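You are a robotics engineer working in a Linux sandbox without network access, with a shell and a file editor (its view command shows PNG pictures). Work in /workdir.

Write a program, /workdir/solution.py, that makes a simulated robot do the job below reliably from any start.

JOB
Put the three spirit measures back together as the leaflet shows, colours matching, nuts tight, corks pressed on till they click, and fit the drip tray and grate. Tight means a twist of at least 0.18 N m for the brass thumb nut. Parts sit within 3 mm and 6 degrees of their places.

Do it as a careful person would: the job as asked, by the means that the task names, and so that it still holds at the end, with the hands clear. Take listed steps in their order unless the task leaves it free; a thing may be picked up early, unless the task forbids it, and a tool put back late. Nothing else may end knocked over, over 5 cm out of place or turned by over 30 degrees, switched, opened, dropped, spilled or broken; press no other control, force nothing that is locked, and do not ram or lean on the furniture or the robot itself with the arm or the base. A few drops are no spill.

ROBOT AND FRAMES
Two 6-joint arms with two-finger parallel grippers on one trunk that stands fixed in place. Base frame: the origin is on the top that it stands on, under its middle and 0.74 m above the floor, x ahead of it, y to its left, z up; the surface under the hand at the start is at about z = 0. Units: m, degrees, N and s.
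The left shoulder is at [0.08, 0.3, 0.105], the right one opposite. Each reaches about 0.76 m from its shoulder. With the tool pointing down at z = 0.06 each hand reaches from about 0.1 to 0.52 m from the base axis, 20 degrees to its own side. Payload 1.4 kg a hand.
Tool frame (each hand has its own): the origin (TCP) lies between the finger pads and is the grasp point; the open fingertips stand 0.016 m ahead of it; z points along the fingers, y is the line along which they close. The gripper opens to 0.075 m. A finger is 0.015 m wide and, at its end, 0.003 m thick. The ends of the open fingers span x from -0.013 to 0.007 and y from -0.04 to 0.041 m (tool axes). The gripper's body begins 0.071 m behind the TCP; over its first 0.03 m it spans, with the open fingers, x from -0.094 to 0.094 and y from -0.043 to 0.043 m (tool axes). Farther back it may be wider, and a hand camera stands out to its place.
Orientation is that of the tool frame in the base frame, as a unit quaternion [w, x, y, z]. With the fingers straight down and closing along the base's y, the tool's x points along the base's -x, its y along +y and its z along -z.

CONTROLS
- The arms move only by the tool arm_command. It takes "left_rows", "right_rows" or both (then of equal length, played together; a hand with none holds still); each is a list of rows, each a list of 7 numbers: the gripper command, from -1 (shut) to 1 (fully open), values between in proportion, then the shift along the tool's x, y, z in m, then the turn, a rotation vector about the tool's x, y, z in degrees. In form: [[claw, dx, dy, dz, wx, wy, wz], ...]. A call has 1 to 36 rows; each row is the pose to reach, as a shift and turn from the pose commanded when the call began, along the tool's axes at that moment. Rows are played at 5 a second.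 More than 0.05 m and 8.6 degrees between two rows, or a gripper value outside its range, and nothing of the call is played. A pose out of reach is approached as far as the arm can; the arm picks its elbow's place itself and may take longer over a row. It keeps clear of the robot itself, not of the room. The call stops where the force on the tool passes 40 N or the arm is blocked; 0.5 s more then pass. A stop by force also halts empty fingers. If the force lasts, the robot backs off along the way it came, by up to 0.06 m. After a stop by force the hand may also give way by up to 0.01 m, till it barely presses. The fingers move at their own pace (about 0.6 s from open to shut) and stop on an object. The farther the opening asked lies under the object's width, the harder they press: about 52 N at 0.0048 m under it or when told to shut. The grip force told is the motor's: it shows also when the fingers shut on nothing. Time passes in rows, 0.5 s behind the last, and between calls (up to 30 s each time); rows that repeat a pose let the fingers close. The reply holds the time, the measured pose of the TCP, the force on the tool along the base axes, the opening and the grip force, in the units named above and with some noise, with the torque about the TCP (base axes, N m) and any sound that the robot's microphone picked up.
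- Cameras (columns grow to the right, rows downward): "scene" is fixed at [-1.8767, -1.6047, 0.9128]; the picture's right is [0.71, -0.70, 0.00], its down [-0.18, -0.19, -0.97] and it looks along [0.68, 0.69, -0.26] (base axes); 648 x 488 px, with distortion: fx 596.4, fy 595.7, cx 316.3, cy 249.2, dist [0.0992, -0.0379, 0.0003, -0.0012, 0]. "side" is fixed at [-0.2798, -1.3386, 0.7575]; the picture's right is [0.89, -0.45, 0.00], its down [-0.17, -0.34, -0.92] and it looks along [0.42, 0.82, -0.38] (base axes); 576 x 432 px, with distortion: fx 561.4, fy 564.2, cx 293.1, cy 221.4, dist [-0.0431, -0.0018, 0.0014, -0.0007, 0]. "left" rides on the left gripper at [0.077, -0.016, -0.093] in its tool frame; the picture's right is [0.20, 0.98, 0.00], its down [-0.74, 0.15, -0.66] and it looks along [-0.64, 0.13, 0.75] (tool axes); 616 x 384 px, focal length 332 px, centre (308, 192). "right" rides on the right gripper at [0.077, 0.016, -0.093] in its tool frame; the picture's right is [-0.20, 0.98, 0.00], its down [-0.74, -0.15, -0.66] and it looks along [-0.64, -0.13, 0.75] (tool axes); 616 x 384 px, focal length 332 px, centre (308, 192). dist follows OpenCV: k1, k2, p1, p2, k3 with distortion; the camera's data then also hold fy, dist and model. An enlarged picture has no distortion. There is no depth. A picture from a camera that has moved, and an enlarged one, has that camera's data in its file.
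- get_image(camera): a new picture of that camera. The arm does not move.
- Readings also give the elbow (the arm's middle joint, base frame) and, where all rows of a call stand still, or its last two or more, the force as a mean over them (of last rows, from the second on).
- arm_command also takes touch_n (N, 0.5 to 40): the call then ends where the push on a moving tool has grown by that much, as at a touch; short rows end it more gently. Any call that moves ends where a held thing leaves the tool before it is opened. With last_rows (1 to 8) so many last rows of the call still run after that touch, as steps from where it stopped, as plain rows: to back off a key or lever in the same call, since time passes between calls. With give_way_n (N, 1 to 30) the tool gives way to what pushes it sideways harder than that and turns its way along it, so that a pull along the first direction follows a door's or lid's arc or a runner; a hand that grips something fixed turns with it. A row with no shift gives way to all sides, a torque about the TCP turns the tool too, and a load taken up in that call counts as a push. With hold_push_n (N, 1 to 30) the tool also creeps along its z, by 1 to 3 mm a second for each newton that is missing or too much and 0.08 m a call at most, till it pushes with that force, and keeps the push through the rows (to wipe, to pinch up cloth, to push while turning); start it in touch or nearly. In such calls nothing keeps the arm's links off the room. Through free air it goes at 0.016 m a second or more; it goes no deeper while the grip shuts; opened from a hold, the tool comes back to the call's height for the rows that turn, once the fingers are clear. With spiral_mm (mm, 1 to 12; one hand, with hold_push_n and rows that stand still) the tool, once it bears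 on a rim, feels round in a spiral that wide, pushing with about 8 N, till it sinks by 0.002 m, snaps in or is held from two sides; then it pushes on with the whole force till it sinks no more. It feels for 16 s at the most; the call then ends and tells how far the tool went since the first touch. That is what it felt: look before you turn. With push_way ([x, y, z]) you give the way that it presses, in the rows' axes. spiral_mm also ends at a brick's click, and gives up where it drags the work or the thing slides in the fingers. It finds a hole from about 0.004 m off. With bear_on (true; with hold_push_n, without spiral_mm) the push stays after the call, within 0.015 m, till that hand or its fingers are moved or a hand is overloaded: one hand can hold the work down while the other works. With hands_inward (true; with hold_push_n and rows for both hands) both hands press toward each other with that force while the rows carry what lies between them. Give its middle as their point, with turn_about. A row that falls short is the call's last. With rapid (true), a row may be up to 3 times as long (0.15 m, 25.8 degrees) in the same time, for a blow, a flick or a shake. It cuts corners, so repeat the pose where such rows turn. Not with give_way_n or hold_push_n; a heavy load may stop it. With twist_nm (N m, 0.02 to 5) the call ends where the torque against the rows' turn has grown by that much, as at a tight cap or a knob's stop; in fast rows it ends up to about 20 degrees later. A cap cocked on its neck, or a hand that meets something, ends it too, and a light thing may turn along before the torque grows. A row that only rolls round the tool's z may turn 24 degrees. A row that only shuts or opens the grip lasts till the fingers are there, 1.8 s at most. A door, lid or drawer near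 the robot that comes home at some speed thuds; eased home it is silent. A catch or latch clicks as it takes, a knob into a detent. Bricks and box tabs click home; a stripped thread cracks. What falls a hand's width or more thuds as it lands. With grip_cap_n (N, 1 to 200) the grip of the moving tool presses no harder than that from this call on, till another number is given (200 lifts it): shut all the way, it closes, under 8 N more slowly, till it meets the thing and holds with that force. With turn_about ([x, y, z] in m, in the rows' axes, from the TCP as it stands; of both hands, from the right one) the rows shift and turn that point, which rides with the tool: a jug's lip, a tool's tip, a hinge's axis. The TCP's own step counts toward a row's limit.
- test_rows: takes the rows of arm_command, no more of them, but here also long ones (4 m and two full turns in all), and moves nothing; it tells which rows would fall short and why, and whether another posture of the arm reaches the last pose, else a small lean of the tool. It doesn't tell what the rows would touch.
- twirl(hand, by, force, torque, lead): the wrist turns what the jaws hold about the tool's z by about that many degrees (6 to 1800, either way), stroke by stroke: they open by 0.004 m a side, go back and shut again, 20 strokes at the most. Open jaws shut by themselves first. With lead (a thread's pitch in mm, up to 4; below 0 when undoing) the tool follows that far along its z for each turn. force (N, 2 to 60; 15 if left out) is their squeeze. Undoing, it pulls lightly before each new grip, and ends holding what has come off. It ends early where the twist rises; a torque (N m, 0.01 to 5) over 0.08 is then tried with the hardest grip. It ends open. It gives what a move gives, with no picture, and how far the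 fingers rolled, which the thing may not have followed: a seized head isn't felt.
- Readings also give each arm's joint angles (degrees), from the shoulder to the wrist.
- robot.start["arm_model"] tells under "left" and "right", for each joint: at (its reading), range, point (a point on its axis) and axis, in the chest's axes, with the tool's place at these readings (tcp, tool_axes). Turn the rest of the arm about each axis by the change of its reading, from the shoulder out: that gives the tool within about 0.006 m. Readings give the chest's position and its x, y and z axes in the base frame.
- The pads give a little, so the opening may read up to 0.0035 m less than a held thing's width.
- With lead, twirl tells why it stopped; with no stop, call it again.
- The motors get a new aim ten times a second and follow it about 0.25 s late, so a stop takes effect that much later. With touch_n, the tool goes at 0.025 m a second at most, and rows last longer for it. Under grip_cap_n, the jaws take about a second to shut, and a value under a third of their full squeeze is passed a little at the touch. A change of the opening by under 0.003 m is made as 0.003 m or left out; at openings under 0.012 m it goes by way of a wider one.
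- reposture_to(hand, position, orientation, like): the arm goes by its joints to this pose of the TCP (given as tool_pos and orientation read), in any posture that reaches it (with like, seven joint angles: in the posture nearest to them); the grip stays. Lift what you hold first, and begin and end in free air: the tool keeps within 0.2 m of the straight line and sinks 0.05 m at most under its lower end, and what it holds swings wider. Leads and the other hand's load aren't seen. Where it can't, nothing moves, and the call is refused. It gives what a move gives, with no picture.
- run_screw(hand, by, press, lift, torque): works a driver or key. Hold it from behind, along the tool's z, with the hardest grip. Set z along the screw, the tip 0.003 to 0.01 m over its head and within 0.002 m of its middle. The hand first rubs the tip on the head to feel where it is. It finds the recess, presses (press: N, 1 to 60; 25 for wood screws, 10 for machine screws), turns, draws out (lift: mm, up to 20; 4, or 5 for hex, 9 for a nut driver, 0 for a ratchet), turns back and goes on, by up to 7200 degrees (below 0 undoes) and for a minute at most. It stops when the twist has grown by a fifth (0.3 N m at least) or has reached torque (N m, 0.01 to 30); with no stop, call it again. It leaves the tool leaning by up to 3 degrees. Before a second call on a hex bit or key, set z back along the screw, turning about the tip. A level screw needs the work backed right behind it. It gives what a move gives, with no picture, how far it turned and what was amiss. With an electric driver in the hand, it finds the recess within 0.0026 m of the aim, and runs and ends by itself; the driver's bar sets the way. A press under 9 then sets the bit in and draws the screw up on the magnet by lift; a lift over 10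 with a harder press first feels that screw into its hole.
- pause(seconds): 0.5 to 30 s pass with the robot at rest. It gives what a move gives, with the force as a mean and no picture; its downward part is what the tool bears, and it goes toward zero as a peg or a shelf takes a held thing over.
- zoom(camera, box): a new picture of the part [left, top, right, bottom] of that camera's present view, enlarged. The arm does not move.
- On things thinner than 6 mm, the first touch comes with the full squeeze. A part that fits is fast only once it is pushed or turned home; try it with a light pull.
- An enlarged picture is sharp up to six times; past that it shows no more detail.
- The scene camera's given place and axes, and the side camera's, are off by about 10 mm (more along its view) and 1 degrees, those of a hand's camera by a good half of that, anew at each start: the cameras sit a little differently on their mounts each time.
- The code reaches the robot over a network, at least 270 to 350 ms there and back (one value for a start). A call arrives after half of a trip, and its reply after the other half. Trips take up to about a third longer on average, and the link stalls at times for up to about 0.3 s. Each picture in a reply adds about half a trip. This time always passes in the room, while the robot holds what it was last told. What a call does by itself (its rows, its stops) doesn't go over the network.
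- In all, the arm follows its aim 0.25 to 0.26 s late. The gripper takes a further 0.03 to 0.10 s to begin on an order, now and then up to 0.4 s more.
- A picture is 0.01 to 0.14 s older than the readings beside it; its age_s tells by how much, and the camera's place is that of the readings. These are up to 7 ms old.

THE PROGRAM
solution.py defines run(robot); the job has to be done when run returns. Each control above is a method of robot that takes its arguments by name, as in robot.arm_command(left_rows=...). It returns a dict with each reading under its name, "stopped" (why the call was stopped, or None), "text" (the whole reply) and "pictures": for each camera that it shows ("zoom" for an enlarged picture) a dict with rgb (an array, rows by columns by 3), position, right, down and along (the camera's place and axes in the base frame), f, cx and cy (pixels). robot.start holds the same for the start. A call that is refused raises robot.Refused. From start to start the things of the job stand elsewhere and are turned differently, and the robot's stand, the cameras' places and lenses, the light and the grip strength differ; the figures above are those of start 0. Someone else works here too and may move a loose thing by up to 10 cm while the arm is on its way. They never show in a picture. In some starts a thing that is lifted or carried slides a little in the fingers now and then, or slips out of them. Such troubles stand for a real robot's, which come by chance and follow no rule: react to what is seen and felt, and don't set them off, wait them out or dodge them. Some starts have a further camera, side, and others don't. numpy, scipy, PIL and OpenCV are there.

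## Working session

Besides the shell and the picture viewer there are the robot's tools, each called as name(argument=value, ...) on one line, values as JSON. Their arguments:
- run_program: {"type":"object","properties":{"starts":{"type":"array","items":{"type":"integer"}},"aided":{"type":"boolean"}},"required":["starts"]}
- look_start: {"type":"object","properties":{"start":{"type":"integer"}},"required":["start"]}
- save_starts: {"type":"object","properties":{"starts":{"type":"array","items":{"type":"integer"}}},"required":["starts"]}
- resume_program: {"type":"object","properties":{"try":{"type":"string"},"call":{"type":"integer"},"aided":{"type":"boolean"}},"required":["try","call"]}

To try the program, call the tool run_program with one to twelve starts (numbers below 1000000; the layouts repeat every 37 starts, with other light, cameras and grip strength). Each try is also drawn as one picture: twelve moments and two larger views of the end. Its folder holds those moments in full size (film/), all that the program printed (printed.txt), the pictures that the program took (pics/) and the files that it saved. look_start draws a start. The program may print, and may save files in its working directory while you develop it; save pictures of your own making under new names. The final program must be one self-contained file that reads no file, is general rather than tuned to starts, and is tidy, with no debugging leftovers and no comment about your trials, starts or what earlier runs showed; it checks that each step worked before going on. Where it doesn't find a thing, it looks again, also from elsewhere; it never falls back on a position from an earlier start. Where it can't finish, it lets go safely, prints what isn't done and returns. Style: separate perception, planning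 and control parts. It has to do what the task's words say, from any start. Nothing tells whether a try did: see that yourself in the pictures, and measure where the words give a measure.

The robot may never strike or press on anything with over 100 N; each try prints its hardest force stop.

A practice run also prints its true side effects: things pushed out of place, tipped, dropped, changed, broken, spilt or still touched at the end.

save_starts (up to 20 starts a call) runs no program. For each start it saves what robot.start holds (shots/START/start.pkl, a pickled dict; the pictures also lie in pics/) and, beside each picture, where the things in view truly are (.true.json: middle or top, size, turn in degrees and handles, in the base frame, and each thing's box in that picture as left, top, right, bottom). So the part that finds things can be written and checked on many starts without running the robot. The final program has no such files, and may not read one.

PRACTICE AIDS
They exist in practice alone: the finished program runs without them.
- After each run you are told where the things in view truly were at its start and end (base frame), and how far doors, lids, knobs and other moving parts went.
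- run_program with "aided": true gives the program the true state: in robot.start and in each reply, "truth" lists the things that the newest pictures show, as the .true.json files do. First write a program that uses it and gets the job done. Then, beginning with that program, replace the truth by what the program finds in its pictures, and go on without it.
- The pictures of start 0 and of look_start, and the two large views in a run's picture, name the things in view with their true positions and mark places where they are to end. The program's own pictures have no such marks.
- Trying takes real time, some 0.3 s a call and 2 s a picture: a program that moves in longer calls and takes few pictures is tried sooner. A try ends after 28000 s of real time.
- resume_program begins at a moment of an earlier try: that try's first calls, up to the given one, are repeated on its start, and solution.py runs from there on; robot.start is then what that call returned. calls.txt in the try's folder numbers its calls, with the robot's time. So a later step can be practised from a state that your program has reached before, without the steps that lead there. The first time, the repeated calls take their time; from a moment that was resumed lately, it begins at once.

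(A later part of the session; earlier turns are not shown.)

```bash
cd /workdir; cat src/coll.py src/plan.py
```

```text
# ---------------------------------------------------------------- planning: room and paths

FINGER_BALLS = np.array([       # x, distance outside the pad, z, radius (tool axes)
    [-0.003, 0.0015, 0.012, 0.004], [-0.005, 0.002, 0.005, 0.005], [-0.012, 0.002, -0.002, 0.005],
    [-0.003, 0.002, -0.003, 0.005], [-0.006, 0.004, -0.013, 0.007], [-0.020, 0.004, -0.015, 0.007],
    [-0.007, 0.008, -0.029, 0.010], [-0.028, 0.008, -0.031, 0.010], [-0.008, 0.011, -0.047, 0.013],
    [-0.032, 0.011, -0.047, 0.013], [-0.052, 0.011, -0.049, 0.013], [-0.009, 0.012, -0.066, 0.015],
    [-0.034, 0.012, -0.066, 0.015], [-0.058, 0.012, -0.066, 0.015], [-0.080, 0.012, -0.070, 0.015]])
BODY_BALLS = np.array(
    [[x, y, -0.086, 0.017] for x in (-0.011, -0.034, -0.057, -0.079) for y in (-0.026, 0.0, 0.026)]
    + [[-0.044, 0.0, z, 0.032] for z in (-0.115, -0.14, -0.166)])
CAMERA_BALLS = np.array([[0.0, 0.003, -0.122, 0.008], [0.02, 0.007, -0.117, 0.008], [0.04, 0.011, -0.112, 0.008],
                         [0.06, 0.014, -0.107, 0.008], [0.085, 0.018, -0.103, 0.018]])
TRUNK_POSTS = [(0.0, 0.0, 0.051, 0.058), (0.0, 0.0, 0.03, 0.12)]        # x, y, radius, top
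TRUNK_BALLS = np.array([[-0.365 * z, 0.0, 0.1 + z, 0.025] for z in np.arange(0, 0.45, 0.02)] + [[-0.13, 0.0, 0.63, 0.1]])
BASE_LOW, BASE_HIGH = (-0.031, -0.104, -0.15), (0.031, 0.104, -0.04)        # of an arm's foot, from ARM_BASE
SHOULDER_RADIUS, ARM_RADIUS = 0.054, 0.041


def hand_balls(hand, gap, load=None):
    """Balls (x, y, z, radius) in the tool frame that cover the hand and what it holds."""
    finger = FINGER_BALLS + (0, gap / 2, 0, 0)
    balls = [finger, finger * (1, -1, 1, 1), BODY_BALLS, CAMERA_BALLS * (1, side_of(hand), 1, 1)]
    return np.vstack(balls if load is None else balls + [load])


def arm_balls(hand, q, balls):
    """Centres (n, m, 3) and radii (m) of the hand's balls and of those that cover the arm, for postures (n, 6)."""
    (shoulder, elbow, wrist, swing, tcp), axes = arm_frames(hand, q)
    crook = elbow + axes[2] @ (0.04, 0, 0.06)
    links = [(shoulder + (elbow - shoulder) * t, 0.04) for t in (0.4, 0.6, 0.8, 1.0)]
    links += [(crook + (wrist - crook) * t, 0.036) for t in (0.0, 0.25, 0.5, 0.75, 1.0)]
    links += [((wrist + swing) / 2, 0.038)] + [(swing + axes[3] @ (0, 0, z), 0.036) for z in (0.035, 0.069)]
    centres = np.concatenate([tcp[:, None] + balls[:, :3] @ axes[4].swapaxes(1, 2),
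                              np.stack([centre for centre, _ in links], axis=1)], axis=1)
    return centres, np.r_[balls[:, 3], [radius for _, radius in links]]


def own_clearance(hand, q, centres, radii):
    """The least gap between the hand's balls and the arm's own shoulder and upper arm."""
    places, axes = arm_frames(hand, q)
    along, rel = axes[1][:, None, :, 2], centres - places[0][:, None]
    upper = np.linalg.norm(rel - along * (rel * along).sum(-1, keepdims=True).clip(0, UPPER_ARM[2]), axis=-1)
    return (np.minimum(upper - ARM_RADIUS, np.linalg.norm(rel, axis=-1) - SHOULDER_RADIUS) - radii).min(1)


class Obstacles:
    """The room and the upright cylinders, boxes and balls that an arm has to keep clear of."""

    def __init__(self, room=None):
        self.room, self.posts, self.boxes, self.balls = room, list(TRUNK_POSTS), [], TRUNK_BALLS
        for base in ARM_BASE.values():
            self.add_box(Pose(base), BASE_LOW, BASE_HIGH)

    def add_post(self, x, y, radius, top):
        self.posts.append((x, y, radius, top))

    def add_box(self, pose, low, high):
        self.boxes.append((pose, np.add(low, high) / 2, np.subtract(high, low) / 2))

    def distance(self, points):
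        """From each point (..., 3) to the nearest obstacle."""
        shape, points = points.shape[:-1], points.reshape(-1, 3).astype(np.float32)
        x, y, radius, top = np.array(self.posts, np.float32).T
        out, up = np.hypot(points[:, :1] - x, points[:, 1:2] - y) - radius, points[:, 2:] - top
        nearest = (np.hypot(out.clip(0), up.clip(0)) + np.maximum(out, up).clip(None, 0)).min(1)
        for pose, middle, half in self.boxes:
            out = np.abs((points - pose.p) @ pose.R - middle) - half
            nearest = np.minimum(nearest, np.linalg.norm(out.clip(0), axis=1) + out.max(1).clip(None, 0))
        centres, radii = self.balls[:, :3].astype(np.float32), self.balls[:, 3].astype(np.float32)
        squared = (points ** 2).sum(1)[:, None] - 2 * points @ centres.T + (centres ** 2).sum(1)
        nearest = np.minimum(nearest, (np.sqrt(squared.clip(0)) - radii).min(1))
        if self.room:
            nearest = np.minimum(nearest, self.room.distance(points))
        return nearest.reshape(shape)

    def in_view(self, point, eyes, start):
        """How far the lines of sight from the eyes pass the obstacles by, until they are 'start' from the point."""
        shares = np.linspace(start / np.linalg.norm(eyes - point, axis=1), 0.9, 14, axis=1)
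        return self.distance(point + (eyes - point)[:, None] * shares[..., None]).min(1)

    def clearance(self, hand, q, balls, table_margin=0.0):
        """The least gap between the arm and the obstacles or the table, for postures (n, 6).

        Near the fingertips the table counts as table_margin farther away, so that they may go down to it."""
        q = np.atleast_2d(q)
        valid = joint_room(q) > 0
        gaps = np.full(len(q), -1.0)
        if valid.any():
            centres, radii = arm_balls(hand, q[valid], balls)
            near_tips = np.r_[balls[:, 2] > -0.035, np.zeros(len(radii) - len(balls), bool)]
            above_table = centres[..., 2] + table_margin * near_tips
            gaps[valid] = np.minimum((np.minimum(self.distance(centres), above_table) - radii).min(1),
                                     own_clearance(hand, q[valid], centres[:, :len(balls)], balls[:, 3]))
        return gaps


JOINT_LEVER = np.array([0.45, 0.45, 0.35, 0.3, 0.3, 0.25])     # rough travel of the hand (m) per radian


def travel(a, b):
    return np.linalg.norm((np.asarray(b) - a) * JOINT_LEVER, axis=-1)


def plan_path(hand, start, goal, obstacles, balls, margin=0.025):
    """Corners of a joint path from start to goal. Close to its ends it may be as tight as they are."""
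    ends = np.clip([start, goal], JOINT_LOW + 1e-3, JOINT_HIGH - 1e-3)
    allowed = np.minimum(obstacles.clearance(hand, ends, balls), margin) - 0.002

    def is_free(a, b):
        q = np.linspace(a, b, int(travel(a, b) / 0.012) + 2)
        need = np.minimum(margin, np.minimum(allowed[0] + 0.15 * travel(ends[0], q), allowed[1] + 0.15 * travel(ends[1], q)))
        return (obstacles.clearance(hand, q, balls) >= need).all()

    def shortened(path):
        kept = [0]
        while kept[-1] < len(path) - 1:
            kept.append(next(j for j in range(len(path) - 1, kept[-1], -1)
                             if j == kept[-1] + 1 or is_free(path[kept[-1]], path[j])))
        return [path[i] for i in kept]

    if is_free(*ends):
        return list(ends)
    random = np.random.default_rng(0)
    middle = ends.mean(0)
    lifts = [np.radians([0, -s, -e, 0, 0, 0]) for s, e in ((12, 0), (12, 12), (30, 0), (25, 20), (45, 5))]
    routes = [[middle + lift] for lift in lifts] + [[ends[0] + a, ends[1] + b] for a in lifts for b in lifts]
    routes += [[end + lift] for end in ends for lift in lifts]
    for route in sorted(([ends[0], *via, ends[1]] for via in routes), key=lambda r: travel(r[:-1], r[1:]).sum()):
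        if all(is_free(a, b) for a, b in zip(route, route[1:])):
            return shortened(route)
    trees = [[[ends[0]]], [[ends[1]]]]
    for attempt in range(1200):
        grown, other = trees[attempt % 2], trees[1 - attempt % 2]
        aim = ends[0] + random.uniform(-0.2, 1.2) * (ends[1] - ends[0]) + random.normal(size=6) * 0.5
        branch = min(grown, key=lambda b: travel(b[-1], aim))
        tip = branch[-1] + (aim - branch[-1]) * min(1, 0.12 / travel(branch[-1], aim))
        if is_free(branch[-1], tip):
            grown.append(branch + [tip])
            link = min(other, key=lambda b: travel(b[-1], tip))
            if is_free(tip, link[-1]):
                path = grown[-1] + link[::-1]
                return shortened(path[::-1] if attempt % 2 else path)
    return None


# ---------------------------------------------------------------- planning: grasps, strokes and views

PARKED = (-40, -35, 5, 84, 0, 0)
FINGER_ROOM, RELEASE_ROOM, STAND_OFF, LIFT = 0.016, 0.012, 0.055, 0.05
MOST_STRAIN, RELAY_COST = 12, 2.5
STROKE_STEP = np.radians(2.5)
STIFFNESS = np.array([80, 80, 80, 10, 10, 10.0])        # of the joints (N m per radian)
NESTLING = np.array([       # forward and to the near end: shift and tipping (shares), force (N); force down; where it acts
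    [-1.0, -1.0, 1.0, 1.0, 0.0, 0.0, 0.0, 1.0],
    [-1.0, -1.0, 1.0, 1.0, 0.0, 0.0, 2.0, 1.0],
    [-1.0, 0.4, 1.0, 1.0, 0.0, 3.5, 2.0, 1.0],
    [-1.0, 0.4, 1.0, 0.0, 0.0, 3.5, 3.0, 0.0],
    [-1.0, 0.0, 1.0, 0.0, 0.0, 0.0, 3.0, 0.0],
    [0.3, 0.0, 1.0, 0.0, 7.0, 0.0, 3.0, 0.6],
    [0.3, 0.0, 0.8, 0.0, 7.0, 0.0, 3.0, -0.1],
    [0.3, 0.0, 0.0, 0.0, 7.0, 0.0, 5.0, 0.6],
    [0.3, 0.0, 0.0, 0.0, 7.0, 0.0, 5.0, -0.1],
    [0.0, 0.0, 0.0, 0.0, 0.0, 0.0, 5.0, 0.0],
    [0.0, 0.0, 0.0, 0.0, 0.0, 0.0, 0.0, 0.0]])


def obstacles_in(scene, hand, without=None, bare=None, beside=None):
    """All that is in an arm's way, but for one loose part and for what is at one place.

    The other arm counts as parked, unless it is given."""
    obstacles, station, other = Obstacles(scene.room), scene.station, other_than(hand)
    posture, balls = (beside.posture, beside.balls) if beside else (mirrored(other, PARKED), hand_balls(other, FULL_OPENING))
    centres, radii = arm_balls(other, posture[None], balls[(balls[:, 3] > 0.02) | (np.arange(len(balls)) % 3 == 0)])
    shoulder = np.r_[arm_frames(other, posture)[0][0], SHOULDER_RADIUS + 0.008]
    obstacles.balls = np.vstack([obstacles.balls, np.c_[centres[0], radii + 0.028], shoulder])
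    if scene.room is None:
        return obstacles
    obstacles.add_box(station, np.subtract(PLATE_LOW, (0, 0, 0.01)), (*PLATE_HIGH[:2], PLATE_HIGH[2] if bare == 'front' else RIB_TOP))
    obstacles.add_box(station, (*BEAM_LOW[:2], 0), BEAM_HIGH)
    for colour, y in ROD_Y.items():
        obstacles.add_box(station, (-0.052, y - 0.004, 0.046), (0, y + 0.004, 0.066))
        obstacles.add_post(*(station @ (0, y, 0))[:2], 0.004 * (colour != bare), ROD_TOP[colour])
        obstacles.add_post(*(station @ (0, y, 0))[:2], SEAT_RADIUS * (colour != bare), SEAT_TOP)
    fitted = [Part(kind, scene.goal(kind, place)) for kind, place in scene.fitted if place != bare]
    for part in fitted + [part for part in scene.loose if part is not without]:
        kind = part.kind
        if kind.round and part.upright:
            obstacles.add_post(*part.middle[:2], kind.half_size[0], part.middle[2] + kind.height / 2)
        else:
            obstacles.add_box(part.pose, (*-kind.half_size, 0), (*kind.half_size, kind.height))
    return obstacles


def backed(tool, distance):
    return tool @ Pose((0, 0, -distance))


def strain(hand, stages, obstacles, openings):
    """For arrays of tool poses, one array for each stage of a move: how cramped the move is (inf if impossible)."""
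    postures = [inverse(hand, stage.p, stage.R) for stage in stages]
    room = np.min([np.fmin(joint_room(q), np.degrees(q[..., 2]) + 72) for q in postures], axis=0)
    level = np.abs(stages[0].R[..., 2, 1]) < 0.1
    gap = np.where((room > 0) & level, 1.0, 0.0)
    for opening, q in itertools.product(np.unique(openings), postures):
        live = (gap > 0) & (openings == opening)
        if live.any():
            gap[live] = np.minimum(gap[live], obstacles.clearance(hand, q[live], hand_balls(hand, opening), 0.02))
    return np.where(gap > 0, (0.008 / gap.clip(1e-4)) ** 2 + (7 / room.clip(0.1)) ** 2, np.inf)


def tools_for(kind, pose, grasps):
    """The tool poses for all of a part's symmetries (rows) and the grasps (columns)."""
    return (pose @ kind.symmetries)[:, None] @ grasps


def hiding(hand, tools, point, obstacles):
    """From 0 to 1 for each of the tool poses: whether the point is hidden from the camera on its way there."""
    eyes = (backed(tools, STAND_OFF) @ nominal_mount(hand)).p
    return (1 - obstacles.in_view(point, eyes, 0.03) / 0.006).clip(0, 1)


def table_strain(hand, kind, pose, grasps, obstacles):
    """For taking a part from where it lies or setting it down there."""
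    tools = tools_for(kind, pose, grasps)
    cost = strain(hand, [tools, backed(tools, STAND_OFF), tools.raised(LIFT)], obstacles, kind.width_in(grasps) + FINGER_ROOM)
    lowest = np.minimum(*((tools @ Pose(corner)).p[..., 2] for corner in FINGER_TIP)) - (pose @ kind.hull)[:, 2].min()
    cost[lowest < 0.0005] = np.inf
    possible = np.isfinite(cost)
    cost[possible] += 2.5 * hiding(hand, tools[possible], pose @ kind.middle, obstacles)
    return cost


def rims_of(kind, place):
    """The heights over its place at which a part can catch on the way down, each with the height it goes on to."""
    foot = goal_of(kind, place).p[2]
    if not kind.round:
        wall = TRAY.height - TRAY_FLOOR
        return [(RIB_TOP - foot, 0.0)] if kind is TRAY else [(wall, wall - GRATE_LEGS), (wall - GRATE_LEGS, 0.0)]
    top, seat = ROD_TOP[place] - foot, SEAT_TOP - foot
    if kind in TUBES.values():
        return [(seat + FLOAT.height, seat + 0.007), (seat, 0.0)]
    if kind in HEADS.values():
        return [(top, SPIGOT + 0.007), (SPIGOT, 0.0)]
    return [{RING: (seat, 0.002), FLOAT: (top, 0.003), NUT: (top, NUT_REST), CORK: (top, 0.001)}[kind]]


def way_in(hand, kind, place, station):
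    """The poses on a part's way to its place. A ring goes over its rod aslant, a long part in under the spouts."""
    goal = station @ goal_of(kind, place)
    if not kind.round:
        before, over = (-0.015, 0.014) if kind is TRAY else (-0.011, 0.021)
        return [goal @ Pose(offset) for offset in ((before, 0, 0.07), (before, 0, over), (0, 0, over), (0, 0, 0))]
    top = ROD_TOP[place] - goal.p[2]
    if kind is RING:
        aslant = turn_by(0.42 * unit(np.cross(goal.p - ARM_BASE[hand], UP)))
        return [Pose(goal.p + (top + 0.02) * UP, aslant @ goal.R), goal.raised(top - 0.05), goal.raised(0.005)]
    return [goal.raised(top + 0.014), goal.raised(max(0.0, top - 0.06) if kind is FLOAT else 0.0)]


def fitting_strain(hand, kind, place, grasps, station, obstacles):
    """For bringing a part to its place and leaving it there."""
    stages = [tools_for(kind, pose, grasps) for pose in way_in(hand, kind, place, station)[::-1]]
    leverage = 0 if kind.round else 5 * ((np.abs((grasps @ Pose(PADS)).p[:, 1]) - 0.075).clip(0) / 0.034) ** 2
    return leverage + strain(hand, stages + [backed(stages[0], 0.04)], obstacles, kind.width + (0.01 if kind.round else 0.006))


def lean_of(grasps):
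    return np.arctan2(-grasps.R[..., 2, 0], -grasps.R[..., 2, 2])


def dislike(kind):
    """For each grasp, how far its lean is from the one that serves that kind best."""
    best, weight = {RING: (-25, 2), CORK: (75, 1), TRAY: (0, 1), GRATE: (0, 1)}.get(kind, (25, 1))
    return 0.6 * weight ** 2 * (1 - np.exp(-(wrap(lean_of(kind.grasps) - np.radians(best)) / (0.4 * weight)) ** 2))


def staleness(tools, tried):
    """For an array of tool poses, a cost for being like those that have been tried."""
    return sum(1.5 * np.exp(-(np.linalg.norm(tools.p - tool.p, axis=-1) / 0.04) ** 2 - (3 - (tools.R * tool.R).sum((-2, -1))) / 0.15)
               for tool in tried)


class Move:
    """One pick: the hand, the tool in the part's frame, and where the part is set down if not in its place."""

    def __init__(self, cost, hand, grasp, relay=None):
        self.cost, self.hand, self.grasp, self.relay = cost, hand, grasp, relay


def best_move(hand, kind, taking, leaving, relay=None, extra=0.0):
    total = sum(np.where(cost < MOST_STRAIN, cost, np.inf).min(0) for cost in (taking, leaving)) + dislike(kind)
    grasp = total.argmin()
    return Move(total[grasp] + extra, hand, kind.symmetries[taking[:, grasp].argmin()] @ kind.grasps[grasp], relay)


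def free_poses(scene, kind, obstacles, rests, count=8):
    """Ways to lay a part between the arms, where there is bare table with room round it."""
    points = np.mgrid[0.12:0.52:0.02, -0.34:0.35:0.02, 0.02:0.03].reshape(3, -1).T
    ground = scene.room.ground
    room = obstacles.distance(points * (1, 1, 0.3)).clip(None, 0.08) - kind.half_size.min()
    merit = room - 0.12 * np.linalg.norm((points[:, :2] - (0.3, 0)) * (0.6, 1), axis=1)
    merit[(room < 0.02) | ~ndimage.binary_closing(ground.bare, disc(3))[ground.cells(points)]] = -np.inf
    ways = ways_to_rest(kind) if kind.round else [(kind.rests[0], yaw) for yaw in np.arange(6) * np.pi / 6]
    poses = []
    for _ in range(count):
        if np.isfinite(merit.max()):
            spot = points[merit.argmax()]
            poses += [resting(rest, spot, yaw) for rest, yaw in ways if any(rest is wanted for wanted in rests)]
            merit[np.linalg.norm(points - spot, axis=1) < 0.06] = -np.inf
    return [pose for pose in poses if obstacles.distance(pose @ kind.hull + 0.005 * UP).min() > 0.012]


def plan_move(scene, part, place, tried):
    """The best next pick toward fitting a part, or None. Either end of a toppled part may do as its top."""
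    ends = [Pose()] + [part.kind.turned_over] * (part.kind.reversible and not part.upright)
    moves = [(best_pick(scene, part, part.pose @ end, place, tried), end) for end in ends]
    move, end = min(moves, key=lambda pair: pair[0].cost)
    part.pose = part.pose @ end
    return move if np.isfinite(move.cost) else None


def best_pick(scene, part, pose, place, tried):
    """For a part in that pose: straight to its place, or to where it can be taken anew."""
    kind, grasps, loose = part.kind, part.kind.grasps, part in scene.loose
    bare = place if not loose else 'front' if scene.on_station(part.middle) else None
    table = {hand: obstacles_in(scene, hand, part, bare) for hand in HANDS}
    lying = pose.raised(0.003 if scene.on_station(part.middle) else -(pose @ kind.hull)[:, 2].min())
    taking = {hand: table_strain(hand, kind, lying, grasps, table[hand]) + staleness(tools_for(kind, lying, grasps), tried[hand])
              for hand in HANDS}
    fitting = {hand: fitting_strain(hand, kind, place, grasps, scene.station, obstacles_in(scene, hand, part, place))
               for hand in HANDS}
    moves = [best_move(hand, kind, taking[hand], fitting[hand]) for hand in HANDS]
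    able = [hand for hand in HANDS if taking[hand].min() < MOST_STRAIN]
    if loose and able and min(move.cost for move in moves) > RELAY_COST + 1:
        rests = kind.rests[:1] if kind is not CORK and pose.R[2, 2] > 0.7 else kind.rests
        for relay in free_poses(scene, kind, table[able[0]], rests):
            there = {hand: table_strain(hand, kind, relay, grasps, table[hand]) for hand in HANDS}
            onward = min(best_move(hand, kind, there[hand], fitting[hand]).cost for hand in HANDS)
            onward = min(onward, 30 + 10 * np.linalg.norm(relay.p - scene.station.p))
            moves += [best_move(hand, kind, taking[hand], there[hand], relay, onward + RELAY_COST) for hand in able]
    return min(moves, key=lambda move: move.cost)


def plan_nestling(scene, kind, place, level, spare):
    """A function that gives, for a stage of NESTLING, the tool's pose and the force with the point where it acts.

    The part is tipped onto its front corner nearer to the fingers; the force acts on what is lowest."""
    goal = scene.goal(kind, place)
    end = np.sign((goal.inv() @ level.p)[1])
    axes, corner = goal.R * (-1, end, -1), np.array([-1, end, 0]) * (*kind.half_size, 0)

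    def stage(values, height):
        shift, tipped, force, along = np.split(values, (2, 4, 7))
        turn = goal.R @ (-0.035 * end * tipped[1], -0.11 * tipped[0], 0)
        tool = level.nudged(np.r_[axes @ (*shift * spare, -height), turn], goal @ corner)
        return tool, axes @ force, level.inv() @ (goal @ (corner * (tipped[0], along[0], 0)))
    return stage


def plan_tipping(scene, part):
    """For a long part that stands on its edge: a hand, and the poses in which its shut fingertips push it back on its foot."""
    options, up = [], unit(part.pose.R[:, 2] * (1, 1, 0))
    for hand, along in itertools.product(HANDS, (0, 0.025, -0.025)):
        turn, lean = np.radians(np.mgrid[-180:180:15, -30:46:15].reshape(2, -1))
        edge = (part.middle + along * part.length) * (1, 1, 0) + (2 * part.kind.half_size[0] - 0.013) * UP
        tools = Pose(np.tile(edge, (len(lean), 1)), tool_axes(turn, lean)) @ Pose(-FINGER_TIP.mean(0))
        stages = [tools.shifted(out * up + high * UP) for out, high in ((0.03, 0.06), (0.03, 0), (-0.028, 0), (-0.028, 0.04))]
        obstacles = obstacles_in(scene, hand, part)
        cost = strain(hand, stages, obstacles, 0.0) + strain(hand, stages[:1], obstacles, FULL_OPENING) + lean ** 2 + (tools.R[:, :, 0] @ up) ** 2
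        options.append((cost.min(), hand, [stage[cost.argmin()] for stage in stages]))
    cost, hand, tools = min(options, key=lambda option: option[0])
    return (hand, tools) if np.isfinite(cost) else (None, None)


def plan_laying(hand, held, poses, obstacles):
    """The tool's pose that lays the held part in the handiest of these poses, or None."""
    kind, grasp = held.kind, Pose.stack([held.pose.inv()])
    options = []
    for pose in poses:
        tools = tools_for(kind, pose, grasp)[:, 0]
        cost = strain(hand, [tools, backed(tools, 0.045), tools.raised(LIFT)], obstacles, kind.width_in(grasp) + RELEASE_ROOM)
        options.append((cost.min(), tools[cost.argmin()]))
    cost, tool = min(options, key=lambda option: option[0], default=(np.inf, None))
    return tool if np.isfinite(cost) else None


def plan_stroke(scene, place):
    """The hand that can turn a nut farthest at one go, and its tool's poses on the way, in the nut's frame."""
    goal, options = scene.goal(NUT, place), []
    for hand, lean in itertools.product(HANDS, np.radians([35, 40, 45, 50])):
        turns = heading_of(goal.R.T @ (goal.p - ARM_BASE[hand])) + STROKE_STEP * np.arange(44, -45, -1)
        grasps = Pose(np.zeros((len(turns), 3)), about(2, turns)) @ grasp_at((0, 0, 0), 0, lean, 0)
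        stages = [(goal @ grasps).raised(height) for height in (0.003, 0.012)]
        runs, count = ndimage.label(strain(hand, stages, obstacles_in(scene, hand, bare=place), NUT.width + RELEASE_ROOM) < 2)
        options += [(np.sum(runs == run) - 5 * lean, hand, grasps[runs == run]) for run in range(1, count + 1)]
    return max(options, key=lambda option: option[0], default=(0, None, []))[1:]


def clear_view_in(scene, place, hand, stroke):
    """The step of a stroke, near its middle, from which no other measure hides the nut."""
    goal = scene.goal(NUT, place)
    eyes = (goal @ stroke @ nominal_mount(hand)).p
    free = obstacles_in(scene, hand, bare=place).in_view(goal @ NUT.middle, eyes, 0.04).clip(None, 0.025)
    return int(np.argmax(free - 0.0001 * np.abs(np.arange(len(stroke)) - len(stroke) // 2)))


def yielding(hand, q, force, point=FINGER_TIP[0]):
    """How far each joint has to be commanded ahead for that point of the tool to push with that force."""
    return jacobian(hand, q).T @ np.r_[force, np.cross(forward(hand, q).R @ point, force)] / STIFFNESS


def plan_press(scene, place):
    """The hand that presses a cork home best, and its tool's pose with the fingertips at the cork's foot."""
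    goal, options = scene.goal(CORK, place), []
    for hand in HANDS:
        turn, lean = np.radians(np.mgrid[-60:61:10, 10:61:2.5].reshape(2, -1))
        tools = Pose(np.tile(goal.p, (len(lean), 1)), tool_axes(heading_of(goal.p - ARM_BASE[hand]) + turn, lean))
        tools = tools @ Pose(-FINGER_TIP[0])
        stages = [tools.raised(CORK.height + height) for height in (-0.004, 0.025)]
        cost = strain(hand, stages, obstacles_in(scene, hand, bare=place), 0.004)
        for i in np.flatnonzero(cost < MOST_STRAIN):
            q = inverse(hand, stages[0].p[i], tools.R[i])
            ahead = yielding(hand, q, -25 * UP)
            options.append((cost[i] + 6 * np.abs(ahead).max() + max(0, -joint_room(q + ahead)) / 2, hand, goal.inv() @ tools[i]))
    return min(options, key=lambda option: option[0], default=(0, None, None))[1:]


def plan_retreat(hand, tool, obstacles, balls, distance):
    """The tool's pose that far back or up, whichever leaves the arm more room on the way, or None."""
    options = []
    for upward in (0, 0.5, 1):
        way = unit(upward * UP - (1 - upward) * tool.R[:, 2]) * distance
        q = inverse(hand, tool.p + way * np.linspace(0.25, 1, 4)[:, None], tool.R)
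        if (joint_room(q) > 0).all():
            options.append((obstacles.clearance(hand, q, balls, 0.02).clip(None, 0.006).mean() - 0.001 * upward, tool.shifted(way)))
    return max(options, key=lambda option: option[0], default=(0, None))[1]


def view_posture(hand, point, start, obstacles, distance=0.27, elevation=60, azimuth=None, across=np.zeros(3),
                 length=np.zeros(3), seed=0):
    """A posture from which the camera has the point in free view, just clear of the fingertips, and its cost.

    It prefers to look from the given azimuth and across the given direction, with 'length' level in the picture."""
    random, count, mount = np.random.default_rng(seed), 5000, nominal_mount(hand)
    around = random.uniform(-np.pi, np.pi, count) if azimuth is None else azimuth + random.normal(size=count) * 0.25
    up = np.radians(elevation + 12 * random.normal(size=count)).clip(0.3, 1.5)
    scale = np.exp(0.15 * random.normal(size=count))
    eyes = point + (distance * scale)[:, None] * np.c_[np.cos(around) * np.cos(up), np.sin(around) * np.cos(up), np.sin(up)]
    R = (about(2, around) @ about(1, -np.pi / 2 - up) @ about(2, random.uniform(-np.pi, np.pi, count))
         @ turn_between(unit([0, -0.18, 1]), UP) @ mount.R.T)
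    q = inverse(hand, eyes - R @ mount.p, R)
    cost = ((up - np.radians(elevation)) / 0.3) ** 2 + (np.log(scale) / 0.2) ** 2 + 2 * travel(start, q)
    cost += 8 * (unit(eyes - point) @ across) ** 2 + 40 * (R @ mount.R[:, 1] @ length) ** 2
    if azimuth is not None:
        cost += (wrap(around - azimuth) / 0.3) ** 2
    possible, order = np.flatnonzero((joint_room(q) > 5) & (q[:, 2] > -1.1)), []
    for batch in np.array_split(possible[np.argsort(cost[possible])], 1 + len(possible) // 100):
        if len(order) < 60:
            order += list(batch[obstacles.clearance(hand, q[batch], hand_balls(hand, FULL_OPENING)) > 0.035])
    if not order:
        return None, np.inf
    cost = cost[order] + 6 * (1 - obstacles.in_view(point, eyes[order], 0.06) / 0.025).clip(0, 1.5)
    return q[order[cost.argmin()]], cost.min()
```

```bash
cd /workdir; cat src/arm.py; cat src/log.py
```

```text
# ---------------------------------------------------------------- control: one arm

ROW_TIME, ROW_SHIFT, ROW_TURN = 0.2, 0.044, np.radians(7.8)


class Trouble(Exception):
    """A step that did not go as it should."""


class NotFound(Trouble):
    """A part that is nowhere on the table."""


class Missed(Trouble):
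    """A grip that did not get its part."""


def dead_band(hand, q):
    """How far friction holds each joint behind its command."""
    return np.radians([0.22, 0.3, 0.2, 0.25, 0.27, 0.22] + np.abs(gravity_torques(hand, q)) * [0, 0.05, 0.05, 0.12, 0, 0])


def rows_along(hand, corners, pace=1.0):
    """Postures, one for each row, along a joint path; they start and end gently."""
    fine = np.vstack([np.linspace(a, b, 25)[:-1] for a, b in zip(corners, corners[1:])] + [corners[-1]])
    places, axes = arm_frames(hand, fine)
    turns = np.linalg.norm(turn_of(axes[-1][1:] @ axes[-1][:-1].swapaxes(1, 2)), axis=1)
    shifts = np.linalg.norm(np.diff(places[-1], axis=0), axis=1)
    joints = np.abs(np.diff(fine, axis=0)).max(1)
    done = np.r_[0, np.cumsum(np.max([shifts / ROW_SHIFT, turns / ROW_TURN, joints / 0.2], axis=0) / pace + 1e-9)]
    count = int(done[-1] + 1.4) + 1
    steps = np.minimum(1, np.minimum(0.55 * np.arange(1, count + 1), 0.4 * np.arange(count, 0, -1)))
    return np.array([np.interp(np.cumsum(steps) / steps.sum() * done[-1], done, column) for column in fine.T]).T


def in_short_steps(start, poses):
    """The poses, with more put between those that lie too far apart for one row."""
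    rows = []
    for before, pose in zip([start, *poses], poses):
        step = pose.offset_from(before, before.p)
        count = int(max(np.linalg.norm(step[:3]) / ROW_SHIFT, np.linalg.norm(step[3:]) / ROW_TURN) / 1.08) + 1
        rows += [before.toward(pose, (i + 1) / count) for i in range(count)]
    return rows


class Arm:
    """An arm with its gripper and camera. Poses and postures are true ones, unless they are called readings."""

    def __init__(self, robot, hand, calibration):
        self.robot, self.hand, self.calibration = robot, hand, calibration
        self.opening = FULL_OPENING
        self.held = self.taken = None       # the held part in the tool frame: as last seen, and as it was gripped
        self.reply, self.heard = robot.start, ''
        self.commanded = self.read_pose()
        self.trail, self.cornered = [], False       # the poses it has passed; whether its last move fell short
        self.lens = robot.start['pictures'][hand]
        self.table_tint = table_tint(self.lens['rgb'])

    def read_pose(self):
        w, x, y, z = self.reply[self.hand + '_orientation']
        return Pose(self.reply[self.hand + '_tool_pos'], Rotation.from_quat([x, y, z, w]).as_matrix())

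    @property
    def reading(self):
        """The joint readings, refined by the tool's place, which is read more finely."""
        yaw, shoulder, _, elbow, pitch, swing, roll = np.radians(self.reply[self.hand + '_joint angles'])
        side = side_of(self.hand)
        q = np.array([side * yaw, shoulder, elbow - np.pi / 2, pitch, side * (np.pi / 2 - swing), side * roll])
        return q + np.linalg.pinv(jacobian(self.hand, q)[:3], 0.05) @ (self.read_pose().p - forward(self.hand, q).p)

    @property
    def posture(self):
        return self.reading + self.calibration.stray(self.hand, self.reading)

    @property
    def pose(self):
        return forward(self.hand, self.posture)

    @property
    def parked(self):
        return travel(self.posture, mirrored(self.hand, PARKED)) < 0.03

    @property
    def eye(self):
        return self.calibration.camera(self.hand, self.reading).p

    @property
    def gap(self):
        return self.reply[self.hand + '_finger_gap']

    @property
    def force(self):
        return np.array(self.reply[self.hand + '_contact_force'])

    @property
    def twist(self):
        """The torque against a clockwise turn, seen from above."""
        return self.reply[self.hand + '_wrist_torque'][2]

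    @property
    def carried(self):
        """The held part where it is now."""
        return Part(self.held.kind, self.pose @ self.held.pose)

    @property
    def balls(self):
        load = self.held and np.insert(self.held.pose @ self.held.kind.cells, 3, self.held.kind.cell_radius, axis=1)
        return hand_balls(self.hand, max(self.gap, self.opening), load)

    def reading_for(self, posture):
        return within_limits(posture - self.calibration.stray(self.hand, posture))

    def posture_for(self, pose):
        posture = inverse(self.hand, pose.p, pose.R)
        if joint_room(posture) < -1:
            raise Trouble('the pose is out of reach')
        return posture

    def call(self, name, **arguments):
        before = self.reading
        try:
            self.reply = getattr(self.robot, name)(**arguments)
        except self.robot.Refused as refusal:
            raise Trouble(f'a call was refused: {refusal}') from refusal
        self.heard += str(self.reply.get('heard', ''))
        self.calibration.moved(self.hand, travel(before, self.reading))

    def fix_command(self):
        """Makes the commanded pose a known one. Only for free air."""
        self.commanded = self.read_pose()
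        self.call('reposture_to', hand=self.hand, position=self.reply[self.hand + '_tool_pos'],
                  orientation=self.reply[self.hand + '_orientation'], like=self.reply[self.hand + '_joint angles'])

    def play(self, poses, **options):
        """Commands the poses, given as readings, row by row. Tells whether a touch or twist that was asked for ended it."""
        poses = in_short_steps(self.commanded, poses)
        for first in range(0, len(poses), 36):
            leaning = 'leant on' in self.reply['text']
            batch, claw = poses[first:first + 36], 2 * self.opening / FULL_OPENING - 1
            rows = [[claw, *row.p, *np.degrees(turn_of(row.R))] for row in self.commanded.inv() @ Pose.stack(batch)]
            self.call('arm_command', **{self.hand + '_rows': np.array(rows).tolist()}, **options)
            self.cornered = 'out of reach' in self.reply['text']
            why = self.reply['stopped'] or ('out of reach' if self.cornered else None)
            self.commanded = self.read_pose() if why else batch[-1]
            passed = np.argmin([np.linalg.norm(pose.p - self.commanded.p) for pose in batch])
            self.trail = self.trail[-100:] + batch[:passed] + [self.commanded]
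            if why and 'left the tool' not in why and options.keys() & {'touch_n', 'twist_nm'}:
                return True
            if why:
                raise Trouble(f'the {self.hand} arm was held up: {why}')
            if 'leant on' in self.reply['text'] and not leaning:
                raise Trouble(f'the {self.hand} arm touched something')
        return False

    def back_out(self):
        """Goes a few centimetres back along the way it came."""
        earlier = [pose for pose in self.trail if np.linalg.norm(pose.p - self.commanded.p) > 0.04]
        self.play(earlier[-1:])

    def follow(self, corners, pace=1.0):
        """Moves by the joints from the present command through the postures."""
        start = inverse(self.hand, self.commanded.p, self.commanded.R)
        start = start if joint_room(start) > -1 else self.reading
        corners = np.array([start] + [self.reading_for(q) for q in corners])
        self.play([forward(self.hand, q) for q in rows_along(self.hand, corners, pace)])

    def go(self, posture, obstacles, opening=None):
        """Moves round the obstacles to the posture, where the fingers are to have that opening."""
        wanted = self.opening if opening is None else opening
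        if wanted < self.opening - 0.002:
            self.set_opening(wanted)
        path = plan_path(self.hand, self.posture, posture, obstacles, self.balls)
        if path is None:
            raise Trouble(f'the {self.hand} arm has no free way')
        self.follow(path[1:])
        if wanted > self.opening + 0.002:
            self.set_opening(wanted)

    def trace(self, poses, pushes=(), **options):
        """Passes through the poses, one a row, with each joint commanded ahead by its friction.

        For each pose there may be a push: a force, and the point of the tool at which it is to act."""
        postures = np.array([self.reading] + [self.reading_for(self.posture_for(pose)) for pose in poses])
        lead, commands = np.nan_to_num(inverse(self.hand, self.commanded.p, self.commanded.R) - postures[0]), []
        for before, q, push in itertools.zip_longest(postures[:-1], postures[1:], pushes):
            band = dead_band(self.hand, q)
            lead = np.clip(lead + 4 * (q - before), -band, band)
            ahead = lead + (yielding(self.hand, q, *push) if push else 0)
            commands.append(forward(self.hand, within_limits(q + ahead)))
        return self.play(commands, **options)

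    def slide(self, goal, speed=0.06, **options):
        """Moves the tool in a straight line."""
        start = self.pose
        way = goal.offset_from(start, start.p)
        count = int(max(np.linalg.norm(way[:3]) / (speed * ROW_TIME), np.linalg.norm(way[3:]) / 0.08)) + 1
        shares = np.arange(1, count + 1) / count
        return self.trace([start.toward(goal, share) for share in np.r_[shares[:-1], 1 - 0.25 / count, 1]], **options)

    def settle(self, goal, tolerance=0.0007, tries=5):
        """Nudges the command until the tool, or what it holds, rests at the goal or meets something; height counts half."""
        force, lever = self.force, 0.12 if self.held and not self.held.kind.round else 0.03
        for _ in range(tries):
            pivot = self.carried.pose.p if self.held else self.pose.p
            miss = goal.offset_from(self.pose, pivot)
            if np.linalg.norm(miss * (1, 1, 0.5, lever, lever, lever)) < tolerance or np.linalg.norm(self.force - force) > 12:
                break
            self.play([self.commanded.nudged(0.85 * miss, pivot + self.commanded.p - self.pose.p)])

    def relax(self):
        """Stops pressing on whatever the tool touches."""
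        self.play([self.read_pose().raised(0.0004)])

    def set_opening(self, opening, **options):
        self.opening = float(np.clip(opening, 0, FULL_OPENING))
        self.play([self.commanded], **options)

    def picture(self, point=None, span=0.06):
        """A new picture; with a point, an enlarged one that shows 'span' metres from top to bottom around it."""
        if point is None:
            data = self.robot.get_image(camera=self.hand)['pictures'][self.hand]
        else:
            lens = self.lens
            size = np.array(lens['rgb'].shape[1::-1])
            local = self.calibration.camera(self.hand, self.reading).inv() @ point
            half = size / 2 * np.clip(span * lens['f'] / local[2] / size[1], 1 / 6, 1)
            middle = np.clip((lens['cx'], lens['cy']) + lens['f'] * local[:2] / local[2], half, size - half)
            box = np.r_[middle - half, middle + half].round().astype(int).tolist()
            data = self.robot.zoom(camera=self.hand, box=box)['pictures']['zoom']
        return self.framed(data)

    def framed(self, data):
        """The picture with its camera's true pose, and with the hand marked as hiding what lies behind it."""
        picture = Picture(data, self.calibration.mounts[self.hand])
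        picture.hand, picture.reading, picture.tint = self.hand, self.reading, tint_of(picture.rgb) - self.table_tint
        for hull in FINGER_HULLS:
            for side in (1, -1):
                picture.block((hull + (0, self.gap / 2, 0)) * (1, side, 1), 0.0005)
        picture.block(PALM_HULL)
        picture.camera = self.calibration.camera(self.hand, self.reading)
        return picture


# ---- development only
import pickle, time, traceback
np.set_printoptions(precision=4,suppress=True,linewidth=170)
class Logged:
    def __init__(s,r): s.r=r; s.start=r.start; s.Refused=r.Refused; s.log=[]; s.tag=None; s.truth=r.start.get('truth'); s.base=0; s.room=0; s.t=0; s.f=open('notes.txt','w',buffering=1); s.brief=[]
    def save(s): pickle.dump(dict(start={k:v for k,v in s.start.items() if k!='pictures'},log=s.log,base=s.base),open('log.pkl','wb'))
    def __getattr__(s,name):
        def call(**k):
            try: o=getattr(s.r,name)(**k)
            except s.Refused as e:
                note('REFUSED',name,e); s.log.append(dict(name=name,args=k,tag=s.tag,refused=str(e))); s.save(); raise
            s.log.append(dict(name=name,args=k,tag=s.tag,out={a:b for a,b in o.items() if a!='pictures'},pics={a:{c:d for c,d in b.items() if c!='rgb'} for a,b in o.get('pictures',{}).items()}))
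            s.t=o.get('time_s',s.t)
            if o.get('pictures'): s.truth=o.get('truth')
            ex=[l for l in o['text'].split('\n') if not l.startswith(('left_','right_','chest','time','taken','stops so far')) and 'allow a turn' not in l and l.strip()]
            if ex and not o.get('pictures'): note('  #',' | '.join(ex)[:200])
            if len(s.log)%100==0: s.save()
            return o
        return call
ROBOT=[None]
def note(*a):
    r=ROBOT[0]
    print('%4d'%(len(r.log)+r.base),*[np.round(x,1 if np.abs(x).max()>1.01 else 3) if isinstance(x,np.ndarray) else x for x in a],file=r.f)
    if a[0]=='TROUBLE': r.brief.append('%d %s'%(len(r.log)+r.base,str(a[1])[:70]))
def truth_of(arm):
    t=[t for t in arm.reply.get('truth',[]) if arm.held.kind.name in t['name']]
    return t and '%s y%.0f t%d %s'%(t[0]['centre'],t[0]['yaw'],t[0]['tilt'],t[0]['foot_top_z'])
class _P(pickle.Pickler):
    def persistent_id(s,o):
        if isinstance(o,Kind): return ('kind',o.name)
        if isinstance(o,Logged): return ('robot',0)
        if o is _Fitter: return ('class','_Fitter')
        if isinstance(o,type) and globals().get(o.__name__) is o and o.__name__!='Rotation': return ('class',o.__name__)
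        if isinstance(o,Picture): return ('pic',0)
        if isinstance(o,Room): return ('room',0) if s.skip else None
class _U(pickle.Unpickler):
    def persistent_load(s,k):
        if k[0]=='kind': return [x for x in NEEDED if x.name==k[1]][0]
        if k[0]=='room': return _U(open(s.folder+'/room.pkl','rb')).load()
        return ROBOT[0] if k[0]=='robot' else globals()[k[1]] if k[0]=='class' else None
def keep(worker,name):
    r=ROBOT[0];n=len(r.log)+r.base;note('== state',name,'t=%d'%r.t,'cpu=%d'%time.process_time())
    if name=='survey': note('   loose',*['%s%s%.2f'%(p.kind.name,p.middle[:2].round(2),p.trust) for p in worker.scene.loose])
    if r.room is not worker.scene.room.field:
        r.room=worker.scene.room.field;p=_P(open('room.pkl','wb'));p.skip=False;p.dump(worker.scene.room)
    p=_P(open(f'state_{n}.pkl','wb'));p.skip=True;p.dump(worker)
    if STOP_AFTER and name==STOP_AFTER: raise Trouble('asked to stop')
def restore(folder,n):
    u=_U(open(f'/workdir/runs/{folder}/state_{n}.pkl','rb'));u.folder='/workdir/runs/'+folder;w=u.load();ROBOT[0].base=n
    if type(w) is not _Fitter: w.__class__=_Fitter
    return w
_framed=Arm.framed
def _f(a,data):
    p=_framed(a,data);r=ROBOT[0];c=a.calibration
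    r.log[-1]['view']=dict(hand=a.hand,cam=(p.camera.p,p.camera.R),mount=(c.mounts[a.hand].p,c.mounts[a.hand].R),state=c.state.copy(),cov=c.covariance.astype('f4'),tint=a.table_tint,held=a.held and (a.held.kind.name,a.held.pose.p,a.held.pose.R),blocked=cv2.imencode('.png',p.blocked)[1],reading=a.reading,gap=a.gap)
    return p
Arm.framed=_f
_run,_Fitter=run,Fitter
def run(robot):
    global Fitter
    r=ROBOT[0]=Logged(robot)
    if RESUME: w=restore(*RESUME);Fitter=lambda robot:w
    try: _run(r)
    except Exception: traceback.print_exc(file=r.f);print(traceback.format_exc()[-500:])
    finally: r.save();print('t=%d calls=%d'%(r.t,len(r.log)),'; '.join(r.brief)[-600:])
```

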